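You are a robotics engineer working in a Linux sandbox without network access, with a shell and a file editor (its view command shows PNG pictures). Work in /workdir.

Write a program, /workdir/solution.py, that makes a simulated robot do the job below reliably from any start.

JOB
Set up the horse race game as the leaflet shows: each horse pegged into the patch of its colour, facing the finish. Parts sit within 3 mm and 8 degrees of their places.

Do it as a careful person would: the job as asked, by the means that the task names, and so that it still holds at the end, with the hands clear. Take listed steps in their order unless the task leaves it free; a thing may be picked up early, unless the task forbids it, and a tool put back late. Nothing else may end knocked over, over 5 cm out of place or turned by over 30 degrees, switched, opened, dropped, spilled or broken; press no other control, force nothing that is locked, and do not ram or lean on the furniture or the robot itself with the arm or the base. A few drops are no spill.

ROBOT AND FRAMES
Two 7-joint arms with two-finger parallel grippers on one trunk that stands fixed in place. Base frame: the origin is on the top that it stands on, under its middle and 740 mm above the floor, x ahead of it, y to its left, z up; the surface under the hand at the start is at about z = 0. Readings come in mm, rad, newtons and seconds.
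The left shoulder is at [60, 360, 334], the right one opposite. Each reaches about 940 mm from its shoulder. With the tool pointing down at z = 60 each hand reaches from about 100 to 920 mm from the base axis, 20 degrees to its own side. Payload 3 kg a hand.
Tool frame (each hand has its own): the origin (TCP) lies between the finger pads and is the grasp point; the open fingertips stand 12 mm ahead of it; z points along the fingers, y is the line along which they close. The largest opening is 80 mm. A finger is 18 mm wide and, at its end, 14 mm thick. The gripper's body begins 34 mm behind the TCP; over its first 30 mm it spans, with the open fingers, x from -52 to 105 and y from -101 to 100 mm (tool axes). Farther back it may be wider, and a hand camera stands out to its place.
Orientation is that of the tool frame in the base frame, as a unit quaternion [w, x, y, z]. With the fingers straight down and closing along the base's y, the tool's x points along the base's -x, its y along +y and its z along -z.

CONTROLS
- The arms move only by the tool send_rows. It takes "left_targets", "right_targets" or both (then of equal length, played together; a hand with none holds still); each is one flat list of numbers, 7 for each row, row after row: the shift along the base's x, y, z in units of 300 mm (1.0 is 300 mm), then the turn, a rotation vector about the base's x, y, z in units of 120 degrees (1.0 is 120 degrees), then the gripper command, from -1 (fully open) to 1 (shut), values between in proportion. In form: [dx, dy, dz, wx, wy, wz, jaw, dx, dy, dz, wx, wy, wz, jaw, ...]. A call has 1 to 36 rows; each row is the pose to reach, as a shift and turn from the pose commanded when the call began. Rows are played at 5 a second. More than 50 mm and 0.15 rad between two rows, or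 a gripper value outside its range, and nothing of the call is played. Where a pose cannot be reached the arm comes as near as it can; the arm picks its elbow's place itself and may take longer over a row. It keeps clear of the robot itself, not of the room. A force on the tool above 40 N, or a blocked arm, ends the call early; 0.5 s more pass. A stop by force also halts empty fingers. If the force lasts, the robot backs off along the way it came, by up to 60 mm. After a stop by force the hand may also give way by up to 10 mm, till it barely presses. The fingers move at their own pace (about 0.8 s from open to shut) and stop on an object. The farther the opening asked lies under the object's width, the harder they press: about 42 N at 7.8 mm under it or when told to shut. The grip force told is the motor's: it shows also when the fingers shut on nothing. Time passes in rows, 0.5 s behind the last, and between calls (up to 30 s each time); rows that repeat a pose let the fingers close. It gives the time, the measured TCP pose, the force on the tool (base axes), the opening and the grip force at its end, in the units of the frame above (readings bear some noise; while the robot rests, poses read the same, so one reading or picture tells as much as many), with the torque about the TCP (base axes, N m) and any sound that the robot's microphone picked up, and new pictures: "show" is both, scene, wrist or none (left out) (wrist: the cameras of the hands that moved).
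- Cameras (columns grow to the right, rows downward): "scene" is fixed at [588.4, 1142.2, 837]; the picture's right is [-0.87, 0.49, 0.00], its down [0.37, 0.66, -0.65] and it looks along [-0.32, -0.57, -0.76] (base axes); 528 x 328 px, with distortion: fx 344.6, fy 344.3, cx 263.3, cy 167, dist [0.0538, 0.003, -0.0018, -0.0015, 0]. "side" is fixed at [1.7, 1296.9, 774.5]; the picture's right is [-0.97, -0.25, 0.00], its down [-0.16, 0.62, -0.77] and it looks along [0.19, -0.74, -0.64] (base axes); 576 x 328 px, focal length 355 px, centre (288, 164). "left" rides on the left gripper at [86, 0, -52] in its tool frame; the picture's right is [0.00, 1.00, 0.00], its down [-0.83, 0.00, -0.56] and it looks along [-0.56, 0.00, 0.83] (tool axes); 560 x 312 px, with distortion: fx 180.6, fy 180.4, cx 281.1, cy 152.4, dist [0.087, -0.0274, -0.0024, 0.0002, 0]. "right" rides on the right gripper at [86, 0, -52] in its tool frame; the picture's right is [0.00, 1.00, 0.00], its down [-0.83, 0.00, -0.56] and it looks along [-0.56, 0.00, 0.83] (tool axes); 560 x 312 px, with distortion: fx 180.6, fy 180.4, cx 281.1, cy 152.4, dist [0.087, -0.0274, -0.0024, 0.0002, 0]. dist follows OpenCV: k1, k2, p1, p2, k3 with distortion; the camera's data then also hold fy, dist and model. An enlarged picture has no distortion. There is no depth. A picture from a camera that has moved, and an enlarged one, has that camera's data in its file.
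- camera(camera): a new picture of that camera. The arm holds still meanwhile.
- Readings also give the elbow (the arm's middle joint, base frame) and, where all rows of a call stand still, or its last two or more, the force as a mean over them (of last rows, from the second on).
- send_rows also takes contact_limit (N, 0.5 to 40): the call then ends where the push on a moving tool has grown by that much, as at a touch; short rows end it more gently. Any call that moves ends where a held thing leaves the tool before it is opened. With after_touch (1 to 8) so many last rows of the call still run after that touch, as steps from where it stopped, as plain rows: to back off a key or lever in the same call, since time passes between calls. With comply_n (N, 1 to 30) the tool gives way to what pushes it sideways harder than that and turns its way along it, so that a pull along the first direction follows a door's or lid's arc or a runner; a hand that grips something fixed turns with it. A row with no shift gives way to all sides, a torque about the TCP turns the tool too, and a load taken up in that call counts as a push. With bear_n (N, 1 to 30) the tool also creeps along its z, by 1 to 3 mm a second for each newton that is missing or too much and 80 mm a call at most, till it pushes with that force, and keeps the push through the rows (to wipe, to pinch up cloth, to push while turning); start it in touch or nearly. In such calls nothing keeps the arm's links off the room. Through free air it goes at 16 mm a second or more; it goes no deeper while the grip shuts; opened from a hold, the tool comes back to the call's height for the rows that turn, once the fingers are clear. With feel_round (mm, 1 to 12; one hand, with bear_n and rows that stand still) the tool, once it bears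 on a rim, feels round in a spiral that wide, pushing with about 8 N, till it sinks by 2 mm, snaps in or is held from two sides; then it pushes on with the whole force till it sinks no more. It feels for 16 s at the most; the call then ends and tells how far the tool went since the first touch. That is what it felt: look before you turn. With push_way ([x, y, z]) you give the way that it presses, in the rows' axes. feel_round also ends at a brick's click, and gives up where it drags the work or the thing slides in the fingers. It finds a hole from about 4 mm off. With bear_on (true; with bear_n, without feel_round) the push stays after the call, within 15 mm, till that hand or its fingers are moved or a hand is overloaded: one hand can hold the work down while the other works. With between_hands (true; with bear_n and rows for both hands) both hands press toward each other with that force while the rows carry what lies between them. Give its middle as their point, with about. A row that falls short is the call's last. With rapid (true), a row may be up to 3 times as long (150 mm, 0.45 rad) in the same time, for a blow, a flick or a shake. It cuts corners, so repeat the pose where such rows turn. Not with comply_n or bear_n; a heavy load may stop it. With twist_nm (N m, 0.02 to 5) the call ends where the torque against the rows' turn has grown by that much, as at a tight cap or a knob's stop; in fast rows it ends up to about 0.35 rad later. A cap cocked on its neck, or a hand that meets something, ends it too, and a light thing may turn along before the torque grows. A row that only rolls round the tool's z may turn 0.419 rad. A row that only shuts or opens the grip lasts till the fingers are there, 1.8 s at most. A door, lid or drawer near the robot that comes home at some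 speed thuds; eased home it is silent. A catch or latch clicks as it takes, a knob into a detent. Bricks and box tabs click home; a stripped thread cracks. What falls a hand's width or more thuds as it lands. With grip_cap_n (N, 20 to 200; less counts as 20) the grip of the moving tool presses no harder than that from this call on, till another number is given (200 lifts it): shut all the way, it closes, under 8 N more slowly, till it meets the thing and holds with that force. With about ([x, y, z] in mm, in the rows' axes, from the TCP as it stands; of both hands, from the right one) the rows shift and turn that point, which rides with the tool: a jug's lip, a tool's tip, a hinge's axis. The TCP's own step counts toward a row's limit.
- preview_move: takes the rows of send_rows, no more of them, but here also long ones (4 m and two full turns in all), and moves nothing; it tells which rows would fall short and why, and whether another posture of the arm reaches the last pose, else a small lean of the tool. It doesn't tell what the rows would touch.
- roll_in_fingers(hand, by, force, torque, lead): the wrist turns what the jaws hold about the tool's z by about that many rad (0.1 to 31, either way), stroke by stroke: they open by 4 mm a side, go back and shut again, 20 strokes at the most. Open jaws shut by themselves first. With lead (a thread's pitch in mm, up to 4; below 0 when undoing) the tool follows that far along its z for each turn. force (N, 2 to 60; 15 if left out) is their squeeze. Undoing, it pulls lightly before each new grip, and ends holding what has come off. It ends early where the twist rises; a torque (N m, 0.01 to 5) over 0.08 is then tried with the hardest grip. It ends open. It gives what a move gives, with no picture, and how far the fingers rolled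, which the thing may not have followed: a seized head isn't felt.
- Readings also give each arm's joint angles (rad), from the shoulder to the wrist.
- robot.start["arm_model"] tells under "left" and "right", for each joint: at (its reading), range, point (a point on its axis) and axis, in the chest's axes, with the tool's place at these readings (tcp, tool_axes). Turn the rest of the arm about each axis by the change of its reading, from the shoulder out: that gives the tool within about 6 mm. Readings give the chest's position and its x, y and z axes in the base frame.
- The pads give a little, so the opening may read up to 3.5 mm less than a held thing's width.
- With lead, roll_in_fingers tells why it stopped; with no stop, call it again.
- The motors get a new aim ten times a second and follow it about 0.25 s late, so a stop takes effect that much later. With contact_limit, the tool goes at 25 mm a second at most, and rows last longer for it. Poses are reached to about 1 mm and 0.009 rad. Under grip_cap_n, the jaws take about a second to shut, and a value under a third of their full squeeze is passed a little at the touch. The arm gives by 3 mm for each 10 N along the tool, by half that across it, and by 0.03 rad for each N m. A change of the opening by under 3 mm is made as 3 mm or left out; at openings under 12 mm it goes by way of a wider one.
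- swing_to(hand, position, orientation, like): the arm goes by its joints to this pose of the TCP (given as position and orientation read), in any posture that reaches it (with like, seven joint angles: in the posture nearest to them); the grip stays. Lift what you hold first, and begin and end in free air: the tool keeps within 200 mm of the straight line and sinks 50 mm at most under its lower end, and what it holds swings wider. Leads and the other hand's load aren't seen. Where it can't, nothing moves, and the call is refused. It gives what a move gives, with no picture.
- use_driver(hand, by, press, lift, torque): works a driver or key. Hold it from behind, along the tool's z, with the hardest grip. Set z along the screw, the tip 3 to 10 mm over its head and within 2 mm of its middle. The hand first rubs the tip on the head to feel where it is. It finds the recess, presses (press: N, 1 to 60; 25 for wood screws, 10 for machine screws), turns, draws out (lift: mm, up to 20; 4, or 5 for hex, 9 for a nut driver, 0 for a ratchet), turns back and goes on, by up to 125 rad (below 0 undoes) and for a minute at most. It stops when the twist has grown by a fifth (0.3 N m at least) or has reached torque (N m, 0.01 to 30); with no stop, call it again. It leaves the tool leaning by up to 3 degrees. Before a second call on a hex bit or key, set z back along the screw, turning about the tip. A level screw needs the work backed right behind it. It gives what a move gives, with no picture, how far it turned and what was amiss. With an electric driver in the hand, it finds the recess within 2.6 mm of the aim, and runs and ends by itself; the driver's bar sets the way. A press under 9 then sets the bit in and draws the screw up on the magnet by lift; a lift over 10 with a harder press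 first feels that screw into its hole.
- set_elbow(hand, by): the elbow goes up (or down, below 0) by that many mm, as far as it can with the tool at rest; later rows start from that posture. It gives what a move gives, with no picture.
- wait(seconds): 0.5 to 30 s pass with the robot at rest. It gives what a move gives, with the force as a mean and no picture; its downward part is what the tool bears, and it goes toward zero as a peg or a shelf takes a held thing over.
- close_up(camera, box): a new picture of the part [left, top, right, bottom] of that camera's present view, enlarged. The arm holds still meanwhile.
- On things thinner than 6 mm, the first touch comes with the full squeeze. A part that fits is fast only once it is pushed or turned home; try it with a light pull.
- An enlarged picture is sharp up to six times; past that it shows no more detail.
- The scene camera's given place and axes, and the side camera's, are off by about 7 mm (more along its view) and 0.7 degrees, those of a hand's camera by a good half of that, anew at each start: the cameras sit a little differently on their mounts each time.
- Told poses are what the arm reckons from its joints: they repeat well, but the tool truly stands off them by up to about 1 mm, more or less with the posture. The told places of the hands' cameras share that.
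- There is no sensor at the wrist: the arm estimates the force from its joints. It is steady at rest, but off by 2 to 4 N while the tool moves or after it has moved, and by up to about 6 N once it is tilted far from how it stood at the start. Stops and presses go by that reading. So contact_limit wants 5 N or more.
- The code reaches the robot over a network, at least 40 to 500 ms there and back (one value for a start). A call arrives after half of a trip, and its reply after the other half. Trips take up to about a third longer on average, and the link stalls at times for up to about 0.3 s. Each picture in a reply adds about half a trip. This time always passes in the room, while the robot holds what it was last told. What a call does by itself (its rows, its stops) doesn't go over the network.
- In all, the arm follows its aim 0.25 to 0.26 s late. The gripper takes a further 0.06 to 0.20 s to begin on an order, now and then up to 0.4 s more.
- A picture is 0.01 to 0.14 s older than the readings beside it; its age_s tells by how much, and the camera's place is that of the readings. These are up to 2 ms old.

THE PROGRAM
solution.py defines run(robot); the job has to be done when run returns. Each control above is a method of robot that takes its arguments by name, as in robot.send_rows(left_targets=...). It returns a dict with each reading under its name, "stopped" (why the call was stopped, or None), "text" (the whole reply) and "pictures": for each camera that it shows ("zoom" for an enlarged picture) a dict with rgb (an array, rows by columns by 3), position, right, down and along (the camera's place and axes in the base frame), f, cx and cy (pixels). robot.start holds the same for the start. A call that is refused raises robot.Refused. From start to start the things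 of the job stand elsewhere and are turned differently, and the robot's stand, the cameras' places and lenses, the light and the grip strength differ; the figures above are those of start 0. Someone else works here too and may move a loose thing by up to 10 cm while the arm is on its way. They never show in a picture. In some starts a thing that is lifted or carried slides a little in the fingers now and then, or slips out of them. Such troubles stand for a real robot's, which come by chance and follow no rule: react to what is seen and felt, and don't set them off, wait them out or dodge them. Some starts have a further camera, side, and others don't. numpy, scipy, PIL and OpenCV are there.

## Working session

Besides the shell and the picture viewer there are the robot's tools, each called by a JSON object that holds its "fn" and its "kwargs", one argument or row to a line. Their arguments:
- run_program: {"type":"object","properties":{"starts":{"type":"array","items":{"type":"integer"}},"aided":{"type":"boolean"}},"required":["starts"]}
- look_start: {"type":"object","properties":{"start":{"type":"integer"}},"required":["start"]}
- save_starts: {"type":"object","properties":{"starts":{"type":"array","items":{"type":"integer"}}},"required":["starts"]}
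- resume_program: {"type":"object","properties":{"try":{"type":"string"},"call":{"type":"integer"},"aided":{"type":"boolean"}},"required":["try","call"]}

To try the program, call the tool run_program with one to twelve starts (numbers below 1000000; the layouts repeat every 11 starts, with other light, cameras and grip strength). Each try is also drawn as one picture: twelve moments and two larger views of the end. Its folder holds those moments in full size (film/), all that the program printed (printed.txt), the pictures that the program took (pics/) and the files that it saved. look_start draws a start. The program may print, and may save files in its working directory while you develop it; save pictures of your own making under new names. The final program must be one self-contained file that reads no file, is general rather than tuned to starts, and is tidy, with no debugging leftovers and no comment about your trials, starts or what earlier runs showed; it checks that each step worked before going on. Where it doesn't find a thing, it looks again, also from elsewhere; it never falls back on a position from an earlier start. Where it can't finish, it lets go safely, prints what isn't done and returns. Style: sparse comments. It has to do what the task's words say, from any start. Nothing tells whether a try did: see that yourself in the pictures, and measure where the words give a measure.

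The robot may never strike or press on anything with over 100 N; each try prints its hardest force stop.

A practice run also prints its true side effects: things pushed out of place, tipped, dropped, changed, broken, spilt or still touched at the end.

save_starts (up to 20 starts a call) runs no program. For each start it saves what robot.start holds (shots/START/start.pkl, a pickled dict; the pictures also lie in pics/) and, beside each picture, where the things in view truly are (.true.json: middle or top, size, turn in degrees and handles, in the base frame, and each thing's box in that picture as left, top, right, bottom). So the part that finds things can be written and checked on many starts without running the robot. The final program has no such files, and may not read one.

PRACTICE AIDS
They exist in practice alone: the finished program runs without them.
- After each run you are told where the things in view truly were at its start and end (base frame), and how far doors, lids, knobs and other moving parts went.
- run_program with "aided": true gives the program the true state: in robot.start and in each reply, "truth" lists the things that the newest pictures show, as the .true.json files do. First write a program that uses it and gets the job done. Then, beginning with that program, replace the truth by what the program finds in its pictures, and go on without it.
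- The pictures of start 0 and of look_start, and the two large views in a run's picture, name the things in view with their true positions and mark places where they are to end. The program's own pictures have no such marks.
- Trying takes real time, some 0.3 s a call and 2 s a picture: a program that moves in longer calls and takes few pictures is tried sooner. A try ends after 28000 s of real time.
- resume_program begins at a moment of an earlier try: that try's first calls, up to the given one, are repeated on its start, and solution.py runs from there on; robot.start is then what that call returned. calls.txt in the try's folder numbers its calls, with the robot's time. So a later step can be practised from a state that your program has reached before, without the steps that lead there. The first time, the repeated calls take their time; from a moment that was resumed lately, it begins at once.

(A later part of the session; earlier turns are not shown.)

```bash
cd /workdir; cat src/e_motion.py
```

```text
# ---------------------------------------------------------------- moving an arm

JOINT_PACE = np.array([1, 1, 1, 1, .7, .7, .5])
TRANSIT_GAP = 14
CLUTTER = Box((-100, -2000, 0), (900, 2000, 40))


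class Halt(Exception):
    """A step did not work out."""


class Arm:
    def __init__(self, cell, side):
        self.cell, self.side = cell, side
        self.chain = Chain(cell.robot.start, side)
        self.lens = cell.robot.start["pictures"][side]
        self.cast, self.mount = colour_cast(self.lens["rgb"]), EYE
        self.load = self.hold = self.grasp = None
        self.opening, self.reluctance, self.barred = 80.0, 0, []
        self.read(cell.robot.start)
        self.rest = self.q

    @property
    def other(self):
        return next(arm for arm in self.cell.arms if arm is not self)

    @property
    def is_parked(self):
        return self.travel(self.rest) < .2

    def read(self, reply):
        rotation = Rotation.from_quat(np.roll(reply[self.side + "_orientation"], -1))
        self.T = pose(rotation.as_matrix(), reply[self.side + "_position"])
        self.q = np.array(reply[self.side + "_joint angles"], float)
        self.width = reply[self.side + "_grip_width"]
        if self.load:
            self.load.T = self.T @ self.hold

    def take(self, part, hold):
        self.load, self.hold, self.grasp = part, hold, hold

    def held(self):
        return Hold(self.hold, self.width + 1, 0)

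    def body(self, q=None):
        frames = self.chain.frames(self.q if q is None else q)
        T = self.T if q is None else frames[0, 6]
        links = [Ball(centre, radius) for centre, radius in zip(self.chain.balls(frames)[0], BALLS[:, 4])]
        return links + [box.at(T) for box in PALM + fingers(self.width)]

    def berth(self, q=None):
        """The arm as the other one has to pass it: the robot wants more room round a shoulder."""
        body = self.body(q)
        pedestal = [Ball(self.chain.shoulder * [1, 1, 0] + z * Z_AXIS, 84) for z in (70, 130, 180)]
        return body + pedestal + [Ball(ball.centre, ball.extent + 15) for ball in body[:UPPER_ARM]]

    def outline(self):
        points = hand_points(self.width, fine=False)
        return np.vstack([points, apply(self.hold, self.load.shape.hull)]) if self.load else points

    def surroundings(self):
        return self.cell.solids(self.load) + self.other.berth() + [CLUTTER]

    def room(self, q, solids, points, hand=True):
        """Least gap of each posture to the solids and to the arm itself."""
        frames = self.chain.frames(q)
        balls, X, radii = self.chain.balls(frames), apply(frames[:, 6], points), BALLS[:, 4]
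        gaps = [clearance(solids if hand else [], X), clearance(solids, balls[:, UPPER_ARM:], 95) - radii[UPPER_ARM:]]
        for i in range(WRIST - 1):
            gaps.append(np.linalg.norm(X - balls[:, i, None], axis=-1) - radii[i])
            if i < ELBOW:
                gaps.append(np.linalg.norm(balls[:, WRIST:] - balls[:, i, None], axis=-1) - radii[i] - radii[WRIST:])
        return np.hstack(gaps).min(1)

    def travel(self, q, start=None):
        return np.abs((q - (self.q if start is None else start)) * JOINT_PACE).max(-1)

    def nearest_posture(self, T, like):
        options = self.chain.postures(T[None])[0]
        distance = np.nan_to_num(np.linalg.norm(options - like, axis=1), nan=np.inf)
        return options[distance.argmin()] if distance.min() < 2 else None

    def moved(self, q, up=0, back=0):
        """The posture near q with the tool raised or drawn back, or None."""
        return self.nearest_posture(shift(z=up) @ self.chain.frames(q)[0, 6] @ shift(z=-back), q)

    def folded(self, first, last):
        return np.array([first, -.45, 0, 2.35, 0, 1.24, last])

    def detours(self, goal):
        ends = [self.q, goal, (self.q + goal) / 2]
        raised = [self.moved(q, rise) for q in ends for rise in (45, 110, 200, 320)]
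        facing = [heading(self.chain.frames(q)[0, 6, :3, 3] - self.chain.shoulder) for q in ends[:2]]
        folded = [self.folded(np.radians(a) * self.chain.signs[0], q[6]) for a in facing + [0] for q in ends[:2]]
        eased = [(a + b) / 2 for a, b in zip(ends, (folded[0], folded[3]))]
        return [q for q in raised + folded + eased if q is not None]

    def byways(self, goal):
        """Free postures scattered round both ends of a way and between them."""
        centres = np.repeat([self.q, goal, self.q, goal, (self.q + goal) / 2], 60, 0)
        spread = np.repeat([.12, .12, .35, .35, .5], 60)[:, None] / JOINT_PACE
        q = centres + spread * np.random.default_rng(0).normal(size=centres.shape)
        free = (self.chain.strain(q) < 6) & (self.chain.slack(q).min(1) > .1)
        free &= self.room(q, self.surroundings(), self.outline()) > TRANSIT_GAP + 6
        return [posture for group, keep in zip(np.split(q, 5), np.split(free, 5)) for posture in group[keep][:6]]

    def route(self, goal, between, barred):
        """Those of the postures between through which the goal is reached in free air, or None."""
        solids, points = self.surroundings(), self.outline()
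        nodes = [self.q, goal] + between
        tight = self.room(np.array(nodes[:2]), solids, points) - 1.5

        def passable(i, j):
            if any(self.travel(nodes[i], a) + self.travel(nodes[j], b) < .1 for a, b in barred):
                return False
            q = np.linspace(nodes[i], nodes[j], int(self.travel(nodes[j], nodes[i]) / .025) + 3)
            need = [np.full(len(q), TRANSIT_GAP)] + [tight[k] + 40 * self.travel(q, nodes[k]) for k in (0, 1)]
            return (self.room(q, solids, points) >= np.min(need, 0)).all()

        queue, reached = [(0, 0, (0,))], set()
        while queue:
            _, cost, path = heapq.heappop(queue)
            last = path[-1]
            if last in reached or (last and not passable(path[-2], last)):
                continue
            if last == 1:
                return [nodes[i] for i in path[1:]]
            reached.add(last)
            for i in set(range(len(nodes))) - reached:
                further = cost + .6 + self.travel(nodes[i], nodes[last])
                heapq.heappush(queue, (further + self.travel(nodes[i], goal), further, path + (i,)))
        return None

    def legs(self, start, end):
        """Splits a swing so that the tool keeps near the straight line in each leg."""
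        track = self.chain.frames(np.linspace(start, end, 9))[:, 6, :3, 3]
        bow = np.linalg.norm(track - np.linspace(track[0], track[-1], 9), axis=1).max()
        if bow < 130 and track[:, 2].min() > min(track[0, 2], track[-1, 2]) - 30:
            return [end]
        return self.legs(start, (start + end) / 2) + self.legs((start + end) / 2, end)

    def swing(self, q):
        """Goes to a posture by the joints, or along the same track by rows where the robot won't swing."""
        T = self.chain.frames(q)[0, 6]
        try:
            reply = self.cell.call("swing_to", hand=self.side, position=T[:3, 3].tolist(), like=q.tolist(),
                                   orientation=np.roll(Rotation.from_matrix(T[:3, :3]).as_quat(), 1).tolist())
        except self.cell.robot.Refused:
            count = int(np.abs(q - self.q).sum() / .045) + 2
            if count > 36:
                return self.travel(q) < 1.3 and self.swing((self.q + q) / 2) and self.swing(q)
            rows = self.rows(self.chain.frames(np.linspace(self.q, q, count + 1)[1:])[:, 6])
            if not self.reaches(rows):
                return False
            reply = self.cell.call("send_rows", **rows)
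        self.check(reply)
        return True

    def go(self, goal):
        """Brings the arm to a posture through free air; False if there is no way."""
        barred = []
        while self.travel(goal) > .01:
            between = self.detours(goal)
            path = len(barred) < 3 and (self.route(goal, between, barred) or self.route(goal, between + self.byways(goal), barred))
            if not path:
                return False
            for q in path:
                start = self.q
                if not all(self.swing(leg) for leg in self.legs(start, q)):
                    barred.append((start, q))
                    break
            else:
                break
        return True

    def rows(self, poses):
        moves = (poses[:, :3, 3] - self.T[:3, 3]) / 300
        spins = Rotation.from_matrix(poses[:, :3, :3] @ self.T[:3, :3].T).as_rotvec() / np.radians(120)
        return {self.side + "_targets": np.c_[moves, spins, np.full(len(poses), 1 - self.opening / 40)].ravel().tolist()}

    def line(self, goals, step):
        poses = [self.T]
        for goal in goals:
            start, change = poses[-1], untwist(inv(poses[-1]) @ goal)
            count = int(max(np.linalg.norm(change[:3]) / step, np.linalg.norm(change[3:]) / .1)) + 1
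            poses += [start @ twist(change * k / count) for k in range(1, count + 1)]
        return self.rows(np.array(poses[1:37]))

    def reaches(self, rows):
        return "fall short" not in self.cell.robot.preview_move(**rows)["text"]

    def slide(self, *goals, step=25, **options):
        """Moves the tool in straight lines; True if it was stopped on the way."""
        reply = self.cell.call("send_rows", **self.line(goals, step), **options)
        self.check(reply, may_stop=True)
        return bool(reply["stopped"])

    def feel_down(self):
        """Bears down lightly and feels round for a hole."""
        rows = self.rows(np.array([self.T] * 2))
        self.check(self.cell.call("send_rows", **rows, bear_n=10, feel_round=3, push_way=[0, 0, -1]), may_stop=True)

    def rise(self, height):
        self.slide(shift(z=min(height, 12)) @ self.T, shift(z=height) @ self.T)

    def grip(self, opening):
        self.opening = float(opening)
        self.cell.call("send_rows", **{self.side + "_targets": [0] * 6 + [1 - self.opening / 40]})

    def check(self, reply, may_stop=False):
        if self.load and self.width < 3:
            part, self.load = self.load, None
            part.known = False
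            raise Halt(f"the {part.name} slipped out")
        if reply["stopped"] and not may_stop:
            raise Halt(f"the {self.side} arm was stopped")

    def choose_rest(self):
        """Folded, and turned as far outwards as the room allows."""
        outward = np.sign(self.chain.shoulder[1]) * self.chain.signs[0]
        options = np.array([self.folded(outward * a, -.8) for a in np.radians([-20, 0, 20, 45, 70, 90])])
        free = self.room(options, self.cell.bounds(), hand_points(80, fine=False)) > 20
        self.rest = options[np.flatnonzero(free).max(initial=0)]

    def park(self):
        return self.is_parked or self.go(self.rest)

    def approach(self, q, up=0, back=0):
        """Goes to above or behind a posture, which is barred from then on if there is no way."""
        goal = self.moved(q, up, back)
        if goal is None or not self.go(goal):
            self.barred.append(q)
            raise Halt(f"the {self.side} arm has no way there")

    def free_postures(self, poses, before, solids):
        """For each tool pose the easiest posture that is clear there and at the pose before it, and its cost."""
        options, earlier = self.chain.postures(poses), self.chain.postures(before)
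        strain = np.maximum(self.chain.strain(options), self.chain.strain(earlier))
        strain[self.travel(options, earlier) > .7] = np.inf
        for barred in self.barred:
            strain[self.travel(options, barred) < .2] = np.inf
            strain[np.linalg.norm((poses - self.chain.frames(barred)[0, 6])[:, :3, 3], axis=1) < 80] += 2.5
        q, cost = options[:, 0].copy(), np.full(len(poses), np.inf)
        for choice in strain.argsort(1).T[[0, 3, 7, 12]]:
            rows = np.flatnonzero(strain[np.arange(len(poses)), choice] < np.minimum(cost, 14))
            if len(rows):
                gap = np.minimum(self.room(options[rows, choice[rows]], solids, PALM_CORNERS[::2], hand=False),
                                 self.room(earlier[rows, choice[rows]], solids, PALM_CORNERS[::2]) + 3)
                trial = strain[rows, choice[rows]] + 2 * crowding(gap * .4, 2)
                better = rows[trial < cost[rows]]
                q[better], cost[better] = options[better, choice[better]], trial[trial < cost[rows]]
        return q, cost + 4 * ramp(np.linalg.norm(poses[:, :2, 3] - self.other.chain.shoulder[:2], axis=1), 330, 170)

    def best_postures(self, poses):
        """For each tool pose the easiest posture and its cost."""
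        q = self.chain.postures(poses)
        cost = self.chain.strain(q) + .35 * np.nan_to_num(self.travel(q))
        return q[np.arange(len(q)), cost.argmin(1)], cost.min(1)

    def look(self, points, zoom=None):
        """A picture of the hand's camera that takes in these points."""
        d = apply(inv(self.T @ CAMERA @ self.mount), points)
        ray = d[:, :2] / np.maximum(d[:, 2:], 1)
        ray *= 1 + .06 * dot(ray, ray).clip(0, 1.5)[:, None]
        uv = ray * self.lens["f"] + [self.lens["cx"], self.lens["cy"]]
        view = View(self.cell.photograph(self.side, uv.min(0) - 4, uv.max(0) + 4, zoom), self.cast, self.mount)
        view.blockers = [box.at(view.tool) for box in PALM[:3] + fingers(self.width)] + self.body()[:WRIST] + self.other.body() + STAND
        return view
```

```bash
cd /workdir; cat src/f_cell.py src/h_planning.py
```

```text
# ---------------------------------------------------------------- the table and what is on it

class Thing:
    def __init__(self, name, shape, colour):
        self.name, self.shape, self.colour = name, shape, colour
        self.T, self.known, self.not_at = None, False, []
        self.colours = np.where(shape.colours == "own", colour, shape.colours)
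        self.shades = sorted(set(self.colours) - {""})
        self.palette = np.where(self.colours == "", -1, np.searchsorted(self.shades, self.colours))

    @property
    def centre(self):
        return apply(self.T, self.shape.centre)

    def solids(self):
        return [] if self.T is None else [box.at(self.T) for box in self.shape.boxes]


class Cell:
    def __init__(self, robot):
        self.robot = robot
        self.arms = [Arm(self, side) for side in ("left", "right")]
        self.board, self.leaflet = Thing("board", BOARD, "wood"), Thing("leaflet", LEAFLET, "wood")
        self.blocks = [Thing("block", shape, "wood") for shape in BLOCKS]
        self.parts = ([Thing(f"{colour} horse", HORSE, colour) for colour in PATCHES]
                      + [Thing("fence", FENCE, "white") for _ in range(4)] + [Thing("cup", CUP, "gold")]
                      + [Thing("post", POST, "red") for _ in range(2)] + [Thing("beam", BEAM, "red")])
        self.surveyed = False

    def call(self, control, **arguments):
        reply = getattr(self.robot, control)(**arguments)
        if "left_position" in reply:
            for arm in self.arms:
                arm.read(reply)
        return reply

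    def bounds(self):
        """Room that the arms keep out of: the walls, the next game, and where nothing has been looked at yet."""
        wall = self.board.T[1, 3] + 1020 if self.board.known else max(510, self.robot.start["left_position"][1] + 140)
        out = [Box((715, -2000, 0), (900, 2000, 1200)), Box((-500, wall, 0), (900, 2000, 1200))]
        if self.board.T is None:
            return out + [Box((-100, -2000, 0), (800, 2000, 280))]
        x, y = self.board.T[:2, 3]
        out += [Box((440, -2000, 0), (900, y - 620, 285)), Box((160, -2000, 0), (900, y - 620, 130)),
                Box((160, -2000, 0), (900, y - 470, 35))]
        if self.leaflet.T is None:
            out.append(Box((x + 140, y - 300, 0), (900, y + 300, 275)))
        return out if self.surveyed else out + [Box((-100, -2000, 0), (900, 2000, 115))]

    def floors(self):
        return [solid for thing in [self.board] + self.blocks for solid in thing.solids()]

    def fixtures(self):
        return STAND + self.bounds() + self.leaflet.solids()

    def part_solids(self, but=None):
        return [solid for part in self.parts if part is not but for solid in part.solids()]

    def solids(self, but=None):
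        return [TABLE] + self.floors() + self.fixtures() + self.part_solids(but)

    def obstructions(self, part):
        return self.floors() + self.leaflet.solids()[:1] + self.part_solids(part)

    def holder(self, part):
        return next((arm for arm in self.arms if arm.load is part), None)

    def sits_in(self, part, name, slot):
        return part.name == name and part.known and not self.holder(part) and part.shape.offset(part.T, self.board.T @ slot) < 3

    def is_seated(self, part):
        return any(self.sits_in(part, *step) for step in SLOTS)

    def is_filled(self, name, slot):
        return any(self.sits_in(part, name, slot) for part in self.parts)

    def unfilled(self):
        return [(name, slot) for name, slot in SLOTS if not self.is_filled(name, slot)]

    def stands_on(self, part, floor):
        return part.T is not None and not self.holder(part) and floor.solids()[0].distance(part.centre * [1, 1, 0]) < 2

    def move_floor(self, floor, T):
        """Sets the pose of the board or a block, and takes along what stands on it."""
        if floor.T is not None:
            T = max(T @ floor.shape.symmetries, key=lambda option: option[:3, 0] @ floor.T[:3, 0])
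            for part in self.parts:
                if self.stands_on(part, floor):
                    part.T = T @ inv(floor.T) @ part.T
        floor.T, floor.known = T, True

    def photograph(self, camera, lo, hi, zoom=None):
        """The part lo to hi of a camera's view, in one enlargement or, at a given zoom, pieced together from several."""
        full = np.array(self.robot.start["pictures"][camera]["rgb"].shape[1::-1], float)
        lo, hi = np.clip(lo, 0, full - 20), np.clip(hi, 20, full)
        size = full / max(zoom or 1, min(6, (full / (hi - lo)).min()))
        counts = np.ceil((hi - lo - size - 1) / (size - 8)).clip(0).astype(int) + 1
        starts = [np.linspace(a, b - s, n) if n > 1 else [np.clip((a + b - s) / 2, 0, f - s)]
                  for a, b, s, n, f in zip(lo, hi, size, counts, full)]
        tiles = [self.call("close_up", camera=camera, box=[*corner.tolist(), *(corner + size).tolist()])["pictures"]["zoom"]
                 for corner in lattice(*starts)]
        if len(tiles) == 1:
            return tiles[0]
        f = tiles[0]["f"]
        corners = np.array([(np.array([[0, 0], full - 1]) - [t["cx"], t["cy"]]) * f / t["f"] for t in tiles])
        grid = corners.reshape(*counts, 2, 2)
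        origin = np.array([grid[0, :, 0, 0].max(), grid[:, 0, 0, 1].max()])
        extent = np.array([grid[-1, :, 1, 0].min(), grid[:, -1, 1, 1].min()]) - origin
        canvas = np.zeros((int(extent[1]), int(extent[0]), 4), np.float32)
        for tile, corner in zip(tiles, corners[:, 0] - origin):
            layer = np.dstack([tile["rgb"], np.ones(tile["rgb"].shape[:2])]).astype(np.float32)
            layer = cv2.warpAffine(layer, np.c_[np.eye(2) * f / tile["f"], corner], canvas.shape[1::-1])
            shared, filled = (layer[..., 3] > .999) & (canvas[..., 3] > .999), layer[..., 3] > .999
            if shared.sum() > 200:
                layer[..., :3] *= np.median((canvas[shared, :3] + 1) / (layer[shared, :3] + 1), 0)
            canvas[filled] = layer[filled]
        canvas = canvas[..., :3].clip(0, 255).astype(np.uint8)
        return dict(tiles[0], rgb=canvas, cx=-origin[0], cy=-origin[1])


# ---------------------------------------------------------------- choosing grips

# A hold is the part's pose in the tool frame; a station is where and how an arm takes or leaves the part.
Hold = namedtuple("Hold", "T width cost")
Station = namedtuple("Station", "cost arm hold T q opening")
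Meeting = namedtuple("Meeting", "giver giving taker taking hold T")
RISE, BACK_OFF, HANDOVER_COST = 60, 55, 5

# Closing axis, middle of the gripped spot, width there and a cost.
GRIP_SPOTS = {
    HORSE: [(s * axis, *rest) for s in (1, -1) for axis, *rest in (
        (Y_AXIS, (0, 0, 22), 10, 0), (Y_AXIS, (-10, 0, 23), 10, .5), (Y_AXIS, (10, 0, 24), 10, .4), (Y_AXIS, (17, 0, 31), 10, 1.5),
        (X_AXIS, (0, 0, -1), 50, .5), (Z_AXIS, (-3, 0, 15), 30.5, 1.5))],
    FENCE: [(Y_AXIS, (x, 0, z), width, cost + (z - 19) / 20) for z in (19, 25)
            for x, width, cost in ((0, 10, .1), (-24, 8, 0), (24, 8, 0), (-48, 10, 1.5), (48, 10, 1.5))]
    + [(Z_AXIS, (0, 0, 15), 30, .5), (Z_AXIS, (-27, 0, 18.5), 20, .3), (Z_AXIS, (27, 0, 18.5), 20, .3)],
    CUP: [(Y_AXIS, (0, 0, 32), 25.6, 0), (Y_AXIS, (0, 0, 2), 22, .5)],
    POST: [(Y_AXIS, (0, 0, z), 14, cost) for z, cost in ((18, .5), (32, .2), (46, 0), (57, 0), (67, .3))],
    BEAM: [(axis, (x, 0, 14), width, abs(x) / 100) for axis, width in ((Y_AXIS, 16), (Z_AXIS, 26)) for x in (-75, -55, -30, 0, 30, 55, 75)]}
# Roll and yaw by which the hand may be askew to the part, from square on to bold.
SKEWS = [[(0, 0)], list(lattice((0, -4, 4, -8, 8), (0,))), list(lattice((0, -8, 8, -16, 16), (0, -15, 15, -30, 30)))]


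@functools.cache
def holds_of(shape):
    holds = []
    for axis, centre, width, cost in GRIP_SPOTS[shape]:
        tools = np.array([frame(axis, np.roll(np.abs(axis), 1), centre) @ turn("y", a) @ shift(z=-depth)
                          for a, depth in lattice(np.arange(0, 360, 15), (0, 4.5, 8.5))])
        X = apply(inv(tools), shape.skin[::3])
        free = np.minimum(clearance(PALM, X, 5) - 3.5, clearance(fingers(width + 1), X, 1)).min(1) > 0
        holds += [Hold(inv(T), width, cost + (np.linalg.norm(T[:3, 3] - centre) / 8) ** 2) for T in tools[free]]
    return holds


def is_watchable(shape, hold):
    """Whether the hand's camera has an end of the held part in view."""
    d = apply(inv(CAMERA) @ hold, np.array([(x, 0, shape.hi[2]) for x in (shape.lo[0], shape.hi[0])]))
    return shape is not BEAM or (np.abs(d[:, 1]) < .72 * d[:, 2]).any()


def crowding(gap, least):
    return np.where(gap < least, np.inf, 2 * (1 - np.minimum(gap, 9) / 9) ** 2)


def hand_cost(cell, part, tools, opening):
    """A cost for each tool pose that grows as the hand nears anything but the part."""
    X = apply(tools, hand_points(opening))
    others = [apply(other.T, other.shape.hull) for other in cell.parts if other is not part and other.T is not None]
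    others = np.vstack(others + [np.zeros((0, 3))])
    others = others[np.linalg.norm(others - tools[:, :3, 3].mean(0), axis=1) < 240]
    return (crowding(clearance([TABLE] + cell.floors(), X, 9).min(1), 1.2) / 2 + crowding(clearance(cell.fixtures(), X, 9).min(1), 1.5)
            + crowding(clearance(PALM + fingers(opening), apply(inv(tools), others), 9).min(1, initial=9), 1.5))


def askew(tools, pivots, roll, yaw):
    turns = Rotation.from_rotvec(np.radians(yaw) * Z_AXIS) * Rotation.from_rotvec(np.radians(roll) * unit(np.cross(tools[:, :3, 1], Z_AXIS)))
    out = tools.copy()
    out[:, :3, :3], out[:, :3, 3] = turns.as_matrix() @ tools[:, :3, :3], pivots + turns.apply(tools[:, :3, 3] - pivots)
    return out


def approaches(cell, part, T, holds, skews, placing):
    """The free tool poses from above for the part at T: rows of cost, hold number, pose and opening."""
    square = T @ part.shape.symmetries[:, None] @ inv(np.array([hold.T for hold in holds]))
    turns, which = np.nonzero((square[..., 2, 2] < -.45) & (np.abs(square[..., 2, 1]) < .2))
    square, found = square[turns, which], []
    widths = np.array([hold.width for hold in holds])[which]
    for roll, yaw in skews if len(square) else ():
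        tools = askew(square, (T if placing else square)[..., :3, 3], roll, yaw)
        cost = abs(roll) / (3 if placing else 5) + abs(yaw) / 8 + 3 * (1 + tools[:, 2, 2]) + placing * 10 * (tools[:, 2, 2] + .68).clip(0)
        wanted = apply(tools, hand_points(10, fine=False))[..., 2].min(1) > 1
        for width, (spare, price) in itertools.product(set(widths), ((7, 0),) if placing else ((14, 0), (7, .8))):
            rows, opening = np.flatnonzero(wanted & (widths == width)), min(80, width + spare + .6 * abs(yaw) + .3 * abs(roll) * (not placing))
            if len(rows) and (roll or yaw) and not placing:
                rows = rows[clearance(PALM + fingers(opening), apply(inv(tools[rows]) @ T, part.shape.skin[::5]), 3).min(1) > 2]
            for i, near in zip(rows, hand_cost(cell, part, tools[rows], opening)) if len(rows) else ():
                wanted[i] = near > .8
                if near < np.inf:
                    found.append((cost[i] + near + price, which[i], tools[i], opening))
    return found


def stations(cell, part, T, holds, arms, boldness, placing):
    """For each arm and hold the best way to take or leave the part at T, the cheapest first."""
    pegged = placing or clearance(cell.floors(), apply(T, part.shape.hull)).min() < -5
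    found, best = approaches(cell, part, T, holds, SKEWS[min(boldness, 2 - pegged) * (not part.shape.is_round)], placing), {}
    for arm in arms if found else ():
        tools = np.array([row[2] for row in found])
        q, strain = arm.free_postures(tools, shift(z=RISE) @ tools, cell.solids(part) + arm.other.berth(arm.other.rest))
        totals = strain + arm.reluctance + [row[0] for row in found]
        for i in np.argsort(totals)[:np.isfinite(totals).sum()]:
            _, number, tool, opening = found[i]
            best.setdefault((arm, number), Station(totals[i], arm, holds[number], tool, q[i], opening))
    return sorted(best.values(), key=lambda station: station.cost + station.hold.cost)


def sharing_costs(shape, first, seconds):
    """How well each second hold goes with the first: costs, and the second's tool pose in the first's frame."""
    tools = first.T @ shape.symmetries[::1 + shape.is_round, None] @ inv(np.array([hold.T for hold in seconds]))
    mine, gap = PALM + fingers(first.width + 10), np.zeros(tools.shape[:2])
    apart = np.linalg.norm(tools[..., :3, 3] - 150 * tools[..., :3, 2] + 150 * Z_AXIS, axis=-1) > 150
    for width in {hold.width for hold in seconds}:
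        rows = np.array([hold.width == width for hold in seconds]) & apart
        gap[rows] = clearance(mine, apply(tools[rows], hand_points(width + 14, fine=False)), 15).min(1, initial=15)
    cost = 1.5 * crowding(gap * .6, 2.5) + .6 * np.abs(tools[..., 2, 2] + .2)
    return cost.min(0), tools[cost.argmin(0), np.arange(len(seconds))]


def meeting(cell, part, giver, first, second, relative):
    """Postures in which the giver, with the first hold, can pass the part on, or None."""
    taker = giver.other
    sweeps = [relative @ shift(z=-back) for back in (0, 15, 35)] + [shift(z=back) @ relative for back in (15, 35)]
    if clearance(PALM + fingers(first.width + 10), apply(np.array(sweeps), hand_points(second.width + 14))).min() < 3.5:
        return None
    wrists = np.array([-200 * Z_AXIS, apply(relative, -200 * Z_AXIS)])
    across = unit(wrists[1] - wrists[0]) * np.sign(taker.chain.shoulder[1])
    middle = relative[:3, 3] / 2
    up = wrists.mean(0) - middle + [1, .1, 0]
    local = inv(frame(across, unit(up - (up @ across) * across), middle))
    board = cell.board.T[1, 3]
    places = lattice((300, 390, 480), np.linspace(0, .8 * board, 2 + int(abs(board) / 150)), (190, 260, 340), (-35, 0, 35), (0, 35, 70))
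    tools = np.array([shift(x, y, z) @ turn("z", yaw) @ turn("y", -pitch) @ local for x, y, z, yaw, pitch in places])
    solids = cell.solids(part)
    giving, cost = giver.free_postures(tools, tools @ shift(z=-BACK_OFF), solids)
    taking, strain = taker.free_postures(tools @ relative, tools @ relative @ shift(z=-BACK_OFF), solids)
    cost = .5 * (cost + strain) + (places[:, 2] - 190) / 200 + np.abs(places[:, 1] - board) / 500
    laden = np.vstack([hand_points(first.width + 10, fine=False), apply(first.T, part.shape.hull)])
    for i in np.argsort(cost)[:min(40, np.isfinite(cost).sum())]:
        sides = (giver, giving[i], laden, taking[i]), (taker, taking[i], hand_points(second.width + 14, fine=False), giving[i])
        if all(arm.room(q, solids + arm.other.body(opposite)[:WRIST + 2], points)[0] > 16 for arm, q, points, opposite in sides):
            return Meeting(giver, giving[i], taker, taking[i], second, relative)
    return None


def relays(cell, part, starts, ends):
    """Ways from a start to an end by one or two hand-overs: their costs, ends and hand-overs, the cheapest first."""
    shape, holds, ways = part.shape, holds_of(part.shape), []
    for start in starts[:30]:
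        others = [end for end in ends if end.arm is not start.arm][:60]
        for end, cost, relative in zip(others, *sharing_costs(shape, start.hold, [end.hold for end in others])) if others else ():
            ways.append((HANDOVER_COST + cost + end.hold.cost, start, end, [(start.arm, start.hold, end.hold, relative)]))
    if min((way[0] + way[1].cost + way[2].cost for way in ways), default=np.inf) > 3.2 * HANDOVER_COST:
        prices = np.array([hold.cost for hold in holds])
        for arm in cell.arms:
            firsts, lasts = ([(s, *sharing_costs(shape, s.hold, holds)) for s in [s for s in side if s.arm is arm][:10]] for side in (starts, ends))
            for (start, there, outward), (end, back, inward) in itertools.product(firsts, lasts):
                i = np.argmin(there + back + prices)
                steps = [(arm, start.hold, holds[i], outward[i]), (arm.other, holds[i], end.hold, inv(inward[i]))]
                ways.append((2 * HANDOVER_COST + there[i] + back[i] + prices[i] + end.hold.cost, start, end, steps))
    ways = [(cost + start.cost + start.hold.cost + end.cost, start, end, steps) for cost, start, end, steps in ways]
    return sorted((way for way in ways if way[0] < np.inf), key=lambda way: way[0])


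def plan(cell, part, goal):
    """The cheapest way to bring the part to its goal: its cost and the stations and meetings on it, none if there is no way."""
    holds, holder, best = holds_of(part.shape), cell.holder(part), (np.inf, [])
    for boldness, enough in enumerate((7, 30, 0)):
        if holder:
            starts = [Station(0, holder, holder.held(), None, None, None)]
            ends = stations(cell, part, goal, [starts[0].hold], [holder], boldness, True)
        else:
            starts, ends = stations(cell, part, part.T, holds, cell.arms, boldness, False), []
        if not ends or ends[0].cost > 2 * HANDOVER_COST:
            ends += stations(cell, part, goal, [hold for hold in holds if is_watchable(part.shape, hold.T)], cell.arms, boldness, True)
        direct = [(start.cost + start.hold.cost + end.cost, [start, end]) for start in starts for end in ends
                  if start.arm is end.arm and start.hold is end.hold]
        best = min(direct + [best], key=lambda way: way[0])
        for cost, start, end, steps in relays(cell, part, starts, ends)[:12] if boldness and best[0] > 2 * HANDOVER_COST else ():
            meetings = [meeting(cell, part, *step) for step in steps] if cost < best[0] else [None]
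            if all(meetings):
                best = cost, [start, *meetings, end]
        if best[0] < enough:
            break
    return best
```

```bash
cd /workdir; cat src/i_survey.py
```

```text
# ---------------------------------------------------------------- looking round

Outlook = namedtuple("Outlook", "arm q cost shown")
SURE, BORNE_OUT, OUTLOOK_HEIGHT = .6, .42, 325


def outlooks(cell, spots, earlier):
    """Postures high over the table, each with the spots that it shows well and from a side not yet taken."""
    lo, hi = spots.min(0), spots.max(0)
    more = max(0, 200 - (hi[1] - lo[1]) / 2)
    poses = np.array([shift(x, y, OUTLOOK_HEIGHT) @ turn("z", bearing) @ DOWNWARD @ turn("y", tilt) for x, y, bearing, tilt in
                      lattice((200, 330, 460), span(lo[1] - more, hi[1] + more, 130), np.arange(0, 360, 45), (0, -14))])
    taken, found = [unit(view.eye - spots) * view.shows(spots)[:, None] for view in earlier], []
    for arm in cell.arms:
        q, cost = arm.best_postures(poses)
        easy = np.flatnonzero(cost < 4)
        for i in easy[arm.room(q[easy], cell.solids(arm.load), arm.outline()) > 20] if len(easy) else ():
            camera = poses[i] @ CAMERA
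            d, ray = apply(inv(camera), spots), camera[:3, 3] - spots
            shown = (np.abs(d[:, 0]) < .98 * d[:, 2]) & (d[:, 1] > -.66 * d[:, 2]) & (d[:, 1] < .12 * d[:, 2]) & (dot(ray, ray) < 580 ** 2)
            for side in taken:
                shown &= dot(side, unit(ray)) < .9
            shown[shown] = ~hidden(STAND + cell.leaflet.solids()[:1], spots[shown], camera[:3, 3])
            found.append(Outlook(arm, q[i], cost[i] + arm.reluctance, shown))
    return found


def tour(cell, spots, earlier=(), most=7):
    """Pictures from above that together show the spots."""
    options, wanted, views = outlooks(cell, spots, earlier), np.ones(len(spots), bool), []
    while options and len(views) < most:
        options.sort(key=lambda option: (option.shown & wanted).sum() / (8 + option.cost - option.arm.other.is_parked))
        arm, q, _, shown = options.pop()
        new = spots[shown & wanted]
        if len(new) <= len(spots) / 150:
            break
        if arm.other.park() and arm.go(q):
            views.append(arm.look(np.vstack(new[:, None] + lattice((-45, 45), (-45, 45), (-15, 40))), 3))
            wanted &= ~(shown & views[-1].shows(spots))
    return views


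def spots_round(cell, centre, reach):
    """Places on the table, within reach of a centre along x and y, where a part may be."""
    lo, hi = np.maximum(centre[:2] - reach, [20, -2000]), np.minimum(centre[:2] + reach, [630, 2000])
    spots = lattice(span(lo[0], hi[0], 25), span(lo[1], hi[1], 25), (15,))
    return spots[(clearance(STAND, spots) > 20) & (clearance(cell.leaflet.solids(), spots) > 13)]


def table_spots(cell):
    return spots_round(cell, cell.board.centre + [0, 20, 0], np.array([400, 490]))


def glimpse_board(cell):
    """The likeliest pose of the board by the fixed cameras."""
    best = Find(0, None)
    for camera in sorted({"scene", "side"} & set(cell.robot.start["pictures"])):
        if best.score < SURE + .15:
            picture = cell.photograph(camera, np.zeros(2), np.full(2, 1000.))
            view = View(picture, colour_cast(picture["rgb"]), blockers=STAND + [solid for arm in cell.arms for solid in arm.body()])
            best = max([best] + search(cell.board, [Plan(view, (0, -900), (750, 900), 4)], spots=4), key=lambda find: find.score)
    return best


def find_board(cell):
    """Finds the board with a hand's camera, first near where it is thought to be."""
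    views = []
    for reach, most in ((170, 1), (260, 3), (600, 5)):
        centre = cell.board.centre
        views += tour(cell, spots_round(cell, centre, reach), views, most)
        plans = [Plan(view, (0, centre[1] - reach - 200), (750, centre[1] + reach + 200), 4) for view in views]
        finds = search(cell.board, plans, blockers=cell.part_solids(), spots=4)
        if finds and finds[0].score > SURE:
            cell.move_floor(cell.board, finds[0].T)
            return views
    raise Halt("the board was not found")


def tool_pose_to_see(target, distance, elevation, bearing):
    """The tool pose that has the target a little above the middle of the picture."""
    return (shift(*target) @ turn("z", bearing) @ turn("y", elevation) @ shift(-distance)
            @ turn("y", -52) @ DOWNWARD @ shift(*-CAMERA[:3, 3]))


def align_camera(arm, count, give):
    """Learns how the hand's camera sits from pictures of the board, taken from several sides."""
    cell, views, taken = arm.cell, [], []
    near = np.clip(apply(inv(cell.board.T), arm.chain.shoulder)[0], -70, 70)
    distances, elevations, bearings = lattice((230, 290, 380), (38, 50, 65, 80), np.arange(0, 360, 20)).T
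    arm.other.park()
    for along, across in ((1, 0), (.2, 0), (1, 30), (.6, -30))[:count]:
        target = apply(cell.board.T, np.array([near * along, across, 0]))
        q, cost = arm.best_postures(np.array([tool_pose_to_see(target, *way) for way in zip(distances, elevations, bearings)]))
        cost += 2 * (distances > 300) + 1.5 * (elevations < 45) + sum(3 * np.cos(np.radians(bearings - old)).clip(0) ** 2 for old in taken)
        for i in np.argsort(cost)[:25]:
            if cost[i] < 10 and arm.room(q[i], arm.surroundings(), arm.outline())[0] > 20 and arm.go(q[i]):
                taken.append(bearings[i])
                views.append(arm.look(target + lattice((-1, 1), (-1, 1), (0,)) * distances[i] / 4))
                break
    result = calibrate(views, cell.board.T, give)
    if result:
        arm.mount, cell.board.T = result
    return bool(result)


def is_doubtful(thing, plans, blockers):
    """Whether the pictures show the place of a thing well, but not the thing."""
    if max(plan.worth(thing.centre, thing.shape.size / 3) for plan in plans) < .6:
        return False
    find = judge(thing, thing.T, plans, blockers)
    return find.score < SURE - .1 or thing.shape.offset(find.T, thing.T) > 6


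def check_seat(cell, part, seat, views):
    """Whether the pictures show the part down in this seat or standing on its rims; if so, its pose is noted."""
    shape, reach, blockers = part.shape, PEG_REACH[part.shape], cell.obstructions(part)
    shares = [view.shows(apply(seat, shape.skin[::20]), blockers).mean() for view in views]
    views = [view for view, share in zip(views, shares) if share > max(.15, .7 * max(shares))]
    leans = [shift(z=PEG / 2) @ turn("y", np.degrees(np.arcsin(side * PEG / (2 * reach)))) for side in (1, -1) if reach]
    fits = [refine(shape, seat @ guess, views, (2, 2, 1, .5, .5, 1), seat, blockers=blockers) for guess in [EYE, shift(z=PEG)] + leans]
    T, support = max(fits, key=lambda fit: fit[1])
    if fits[0][1] > max(BORNE_OUT, support - .06) and shape.offset(fits[0][0], seat) < 4:
        part.T = seat
    elif support > BORNE_OUT + .1:
        part.T = T
    else:
        return False
    return True


def find_fixtures(cell, views):
    x, y = cell.board.centre[:2]
    if cell.leaflet.T is None:
        finds = search(cell.leaflet, [Plan(view, (x + 140, y - 400), (720, y + 400), 4) for view in views], spots=3)
        cell.leaflet.T = finds[0].T if finds and finds[0].score > .45 else None
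    sheet = cell.leaflet.solids()[:1]
    blockers = sheet + cell.part_solids()
    plans = [Plan(view, (-60, y - 520), (720, y + 600), 4, sheet, [cell.board]) for view in views]
    for block in cell.blocks:
        if not block.known or is_doubtful(block, plans, blockers):
            finds = search(block, plans, blockers=blockers, spots=3)
            if finds and finds[0].score > .45:
                cell.move_floor(block, finds[0].T)


def take_stock(cell, views):
    """Checks what is known against the pictures, and searches them for whatever is missing."""
    find_fixtures(cell, views)
    y, floors, sheet = cell.board.centre[1], cell.floors(), cell.leaflet.solids()[:1]
    known, finds = [cell.board], {}
    plans = [Plan(view, (-60, y - 560), (720, y + 620), 2, sheet, known) for view in views]
    for part in cell.parts:
        if part.known and not cell.holder(part) and not cell.is_seated(part):
            part.known = not is_doubtful(part, plans, floors + sheet)
    for name, slot in cell.unfilled() if cell.surveyed else ():
        lost = [part for part in cell.parts if part.name == name and not part.known]
        if lost and not any(part.known and part.shape.offset(part.T, cell.board.T @ slot) < 15 for part in cell.parts):
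            lost[0].known = check_seat(cell, lost[0], cell.board.T @ slot, views)
    known += [part for part in cell.parts if part.known]
    for part in [part for part in cell.parts[::-1] if not part.known]:
        if part.name not in finds:
            spots = {FENCE: 20, POST: 8}.get(part.shape, 10 if part.colour == "black" else 4)
            finds[part.name] = search(part, plans, floors, floors + sheet, spots)
        taken = [solid for other in known[1:] for solid in other.solids()]
        for score, T in finds[part.name]:
            refuted = any(np.linalg.norm(apply(T, part.shape.centre) - spot) < 15 for spot in part.not_at)
            if score > SURE + .2 * refuted and (clearance(taken, apply(T, part.shape.hull)) < 0).mean() < .1:
                part.T, part.known = T, True
                known.append(part)
                break


def hunt(cell, part, views=()):
    """Looks for a part, first round its last place, then all over the table and from other sides."""
    regions = [] if part.T is None else [spots_round(cell, part.centre, 125)]
    last, part.T, part.known = part.T, None, False
    for spots in regions + [table_spots(cell)] * 2:
        views = [*tour(cell, spots, views), *views]
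        take_stock(cell, views)
        if part.known:
            return
        if last is not None:
            part.not_at.append(apply(last, part.shape.centre))
    raise Halt(f"the {part.name} was not found")


def get_ready(cell):
    """Finds the board, learns the hands' cameras and surveys the table."""
    glimpse = glimpse_board(cell)
    for arm in cell.arms:
        if arm.T[2, 3] < OUTLOOK_HEIGHT:
            arm.rise(OUTLOOK_HEIGHT + 10 - arm.T[2, 3])
    for arm in cell.arms:
        arm.choose_rest()
        arm.park()
    if glimpse.score < SURE:
        glimpse = max(glimpse, glimpse_board(cell), key=lambda find: find.score)
    if glimpse.T is None:
        raise Halt("the board was not found")
    cell.board.T = glimpse.T
    for _ in range(3):
        find_board(cell)
        for arm in cell.arms:
            arm.choose_rest()
        near, far = sorted(cell.arms, key=lambda arm: abs(arm.chain.shoulder[1] - cell.board.centre[1]))
        if align_camera(near, 4, 30):
            break
    else:
        raise Halt("the board could not be measured")
    far.reluctance = 0 if align_camera(far, 3, .5) else 4
    views = []
    for _ in range(2):
        if cell.leaflet.T is None or not all(thing.known for thing in cell.blocks + cell.parts):
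            views += tour(cell, table_spots(cell), views)
            take_stock(cell, views)
    cell.surveyed = True
```

```bash
cd /workdir; cat src/j_job.py
```

```text
# ---------------------------------------------------------------- handling the parts

TOUCH = 8
HELD_FAST, HELD_LOOSELY = (1, .6, 1, .8, .5, .8), (5, .6, 5, .8, 8, .8)


def inspect(arm, part):
    """Fits a resting part to a new picture: the picture, and its pose there or None."""
    view = arm.look(part.shape.corners(part.T, 18))
    T, support = refine(part.shape, part.T, [view], on_level(part.shape, part.T, .6), blockers=arm.cell.obstructions(part))
    return view, T if support > BORNE_OUT and part.shape.offset(T, part.T) < 8 else None


def gauge(arm, view):
    """Measures how the held part lies between the fingers; it counts as slid only where that fits clearly better."""
    part, blockers = arm.load, arm.cell.obstructions(arm.load)

    def fit(slack, x=0, z=0, pitch=0):
        start = view.tool @ shift(x, 0, z) @ turn("y", pitch) @ arm.grasp
        T, support = refine(part.shape, start, [view], slack, view.tool, blockers=blockers)
        return support, inv(view.tool) @ T

    support, hold = fit(HELD_FAST)
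    slips = [(0, 0, 0), (4, 0, 0), (-4, 0, 0), (0, 4, 0), (0, -4, 0), (0, 0, 7), (0, 0, -7)]
    if support < BORNE_OUT + .1:
        slips += list(lattice((0, -9, 9), (0, -9, 9), (0, -14, 14, -28, 28)))
    better, slid = max((fit(HELD_LOOSELY, *slip) for slip in slips), key=lambda pair: pair[0])
    if better > max(support + .06, BORNE_OUT):
        arm.take(part, slid)
    elif support > BORNE_OUT:
        arm.hold = hold
    part.T = arm.T @ arm.hold


def close_on(arm, hold):
    """Shuts the fingers; True if what they have is as wide as meant."""
    opening = arm.opening
    arm.grip(0)
    if -4.5 < arm.width - hold.width < 3:
        return True
    arm.grip(opening)
    return False


def pick(cell, part, station):
    arm = station.arm
    arm.other.park()
    arm.grip(station.opening)
    arm.approach(station.q, up=RISE)
    view, seen = inspect(arm, part)
    if seen is None:
        return hunt(cell, part, [view])
    target = seen @ inv(part.T) @ station.T @ inv(view.tool) @ arm.T
    arm.slide(shift(z=RISE - 8) @ target, target, contact_limit=TOUCH)
    if arm.T[2, 3] - target[2, 3] > 3.5 or not close_on(arm, station.hold):
        arm.rise(RISE)
        arm.barred.append(station.q)
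        part.known = False
        raise Halt(f"the {part.name} was missed")
    arm.take(part, station.hold.T)
    arm.rise(RISE)
    gauge(arm, arm.look(part.shape.corners(part.T, 12)))


def hand_over(cell, part, meeting):
    giver, taker = meeting.giver, meeting.taker
    taker.park()
    taker.grip(meeting.hold.width + 14)
    giver.approach(meeting.giving)
    taker.approach(meeting.taking, back=BACK_OFF)
    planned = giver.hold
    gauge(giver, giver.look(part.shape.corners(part.T, 12)))
    if part.shape.offset(planned, giver.hold) > 5:
        return
    view = taker.look(part.shape.corners(part.T, 15))
    seen, support = refine(part.shape, part.T, [view], (2, 2, 2, .6, .6, .6), giver.T)
    target = (seen if support > BORNE_OUT else part.T) @ inv(planned) @ meeting.T @ inv(view.tool) @ taker.T
    taker.slide(target @ shift(z=8 - BACK_OFF), target, contact_limit=TOUCH)
    if np.linalg.norm((taker.T - target)[:3, 3]) > 3.5 or not close_on(taker, meeting.hold):
        taker.slide(taker.T @ shift(z=-BACK_OFF), contact_limit=2 * TOUCH)
        taker.barred.append(meeting.taking)
        raise Halt(f"the {part.name} was not handed over")
    giver.load = None
    taker.take(part, inv(meeting.T) @ planned)
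    giver.grip(giver.width + 11)
    giver.slide(giver.T @ shift(z=-BACK_OFF), contact_limit=2 * TOUCH)
    giver.park()
    gauge(taker, taker.look(part.shape.corners(part.T, 12)))


def aim(arm, seat):
    """The tool pose that brings the held part to a pose on the board, by one picture of both."""
    cell, part = arm.cell, arm.load
    view = arm.look(np.vstack([part.shape.corners(part.T, 6), part.shape.corners(cell.board.T @ seat, 30)]))
    gauge(arm, view)
    blockers = cell.part_solids()
    board, support = refine(BOARD, cell.board.T, [view], (5, 5, 1, .15, .15, 2), blockers=blockers, most=900)
    if support < BORNE_OUT or np.linalg.norm(((board - cell.board.T) @ seat)[:3, 3]) > 6:
        arm.rise(RISE)
        find_board(cell)
        raise Halt("the board was not where it had been")
    cell.move_floor(cell.board, shift(*board[:2, 3], cell.board.T[2, 3]) @ turn("z", heading(board[:3, 0])))
    return board @ seat @ inv(arm.hold) @ inv(view.tool) @ arm.T


def height_over(arm, target):
    """How far the higher end of the held part is from being down."""
    ends = apply(arm.hold, arm.load.shape.corners())
    return (apply(arm.T, ends) - apply(target, ends))[:, 2].max()


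def insert(arm, target):
    """Lowers the held part onto its place, feeling for the holes if it stands on their rims; True once it is down."""
    arm.slide(shift(z=PEG + 3) @ target, shift(z=-4) @ target, step=4, contact_limit=6)
    if 3 < height_over(arm, target) < PEG + 4:
        arm.feel_down()
    return height_over(arm, target) < 4


def release(arm, opening):
    arm.load = None
    arm.grip(opening)
    arm.rise(RISE)


def place(cell, part, slot, station):
    arm = station.arm
    seat = inv(cell.board.T) @ station.T @ station.hold.T
    arm.other.park()
    arm.approach(station.q, up=RISE)
    target = aim(arm, seat)
    for _ in range(3):
        if part.shape.offset(station.hold.T, arm.hold) > 5:
            return arm.rise(max(0, target[2, 3] + RISE - arm.T[2, 3]))
        arm.slide(shift(z=max(0, PEG + 5 - height_over(arm, target))) @ arm.T, shift(z=PEG + 9) @ target, contact_limit=2 * TOUCH)
        target = aim(arm, seat)
        if insert(arm, target):
            release(arm, station.opening)
            part.T = cell.board.T @ slot
            part.known = check_seat(cell, part, part.T, [arm.look(part.shape.corners(part.T, 18))])
            return
    arm.rise(RISE)
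    arm.barred.append(station.q)
    raise Halt(f"the {part.name} did not go in")


def set_aside(cell, arm):
    """Lays the held part down on the empty middle of the track."""
    part, outline = arm.load, arm.outline()
    hand = hand_points(arm.width + 15, fine=False)
    tools = np.array([cell.board.T @ shift(x, y) @ turn("z", bearing) @ DOWNWARD @ turn("y", tilt) for x, y, bearing, tilt in
                      lattice((10, 50), (-40, 0, 40), np.arange(0, 360, 30), (0, -30, 30, -55, 55))])
    lowest = apply(tools, apply(arm.hold, part.shape.hull))[..., 2].min(1)
    tools[:, 2, 3] += BOARD_HEIGHT - lowest
    others = cell.part_solids(part)
    q, cost = arm.free_postures(tools, shift(z=RISE) @ tools, cell.solids(part) + arm.other.berth(arm.other.rest))
    cost += (crowding(clearance(others, apply(tools, outline), 30).min(1) / 3, 1) + 3 * (1 + tools[:, 2, 2])
             + (BOARD_HEIGHT + 2 - apply(tools, hand)[..., 2].min(1)).clip(0) / 3)
    arm.other.park()
    if cost.min() == np.inf:
        raise Halt(f"there is no room to lay down the {part.name}")
    arm.approach(q[cost.argmin()], up=RISE)
    arm.slide(shift(z=-RISE - 15) @ arm.T, contact_limit=6)
    part.known = False
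    release(arm, min(80, arm.width + 15))


# ---------------------------------------------------------------- the job

def choose(cell, name, goal):
    """The part of this name that is easiest to bring to the goal, and the way; strays on the board come first."""
    parts = [part for part in cell.parts if part.name == name and not cell.is_seated(part)]
    parts = [part for part in parts if cell.holder(part)] or parts
    if not any(part.known for part in parts):
        hunt(cell, parts[0])
    best = np.inf, [], None
    for part in sorted((part for part in parts if part.known), key=lambda part: np.linalg.norm(part.centre - goal[:3, 3])):
        if best[0] > HANDOVER_COST + 2:
            cost, steps = plan(cell, part, goal)
            best = min(best, (cost - 30 * cell.stands_on(part, cell.board), steps, part), key=lambda way: way[0])
    if not best[1]:
        raise Halt(f"there is no way to bring the {name} to its place")
    return best[2], best[1]


def advance(cell, name, slot):
    """Takes the next step towards having a part in this slot."""
    for part in cell.parts:
        if part.T is not None and not part.known:
            return hunt(cell, part)
    part, steps = choose(cell, name, cell.board.T @ slot)
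    if not cell.holder(part):
        pick(cell, part, steps[0])
    elif len(steps) > 2:
        hand_over(cell, part, steps[1])
    else:
        place(cell, part, slot, steps[1])


def attempt(step, *arguments):
    try:
        step(*arguments)
    except Halt as trouble:
        print("Setback:", trouble)
        return False
    return True


def fill(cell, name, slot):
    """Works at a slot till it is filled or too much has gone wrong, and ends with empty hands."""
    for arm in cell.arms:
        arm.barred.clear()
    setbacks = 0
    for _ in range(24):
        if not cell.is_filled(name, slot) and setbacks < 5:
            setbacks += not attempt(advance, cell, name, slot)
    for arm in cell.arms * 3:
        if arm.load:
            attempt(set_aside, cell, arm)


def review(cell):
    """Checks the board and each part on it from above."""
    seated = [part for part in cell.parts if cell.is_seated(part)]
    views = tour(cell, np.array([part.centre for part in seated])) if seated else []
    if views:
        board, support = refine(BOARD, cell.board.T, views, on_level(BOARD, cell.board.T), most=900,
                                blockers=cell.part_solids())
        if support < BORNE_OUT:
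            find_board(cell)
        else:
            cell.move_floor(cell.board, board)
    for part in seated:
        part.known = check_seat(cell, part, part.T, views)


def run(robot):
    cell = Cell(robot)
    try:
        get_ready(cell)
        for _ in range(3):
            for name, slot in cell.unfilled():
                if name != "beam" or all(step[0] != "post" for step in cell.unfilled()):
                    fill(cell, name, slot)
            attempt(review, cell)
            if not cell.unfilled():
                break
    except (Halt, robot.Refused) as trouble:
        print("Stopped:", trouble)
    for arm in cell.arms:
        attempt(arm.park)
    undone = ", ".join(name for name, _ in cell.unfilled())
    print(f"Not set up: {undone}" if undone else "The game is set up.")
```

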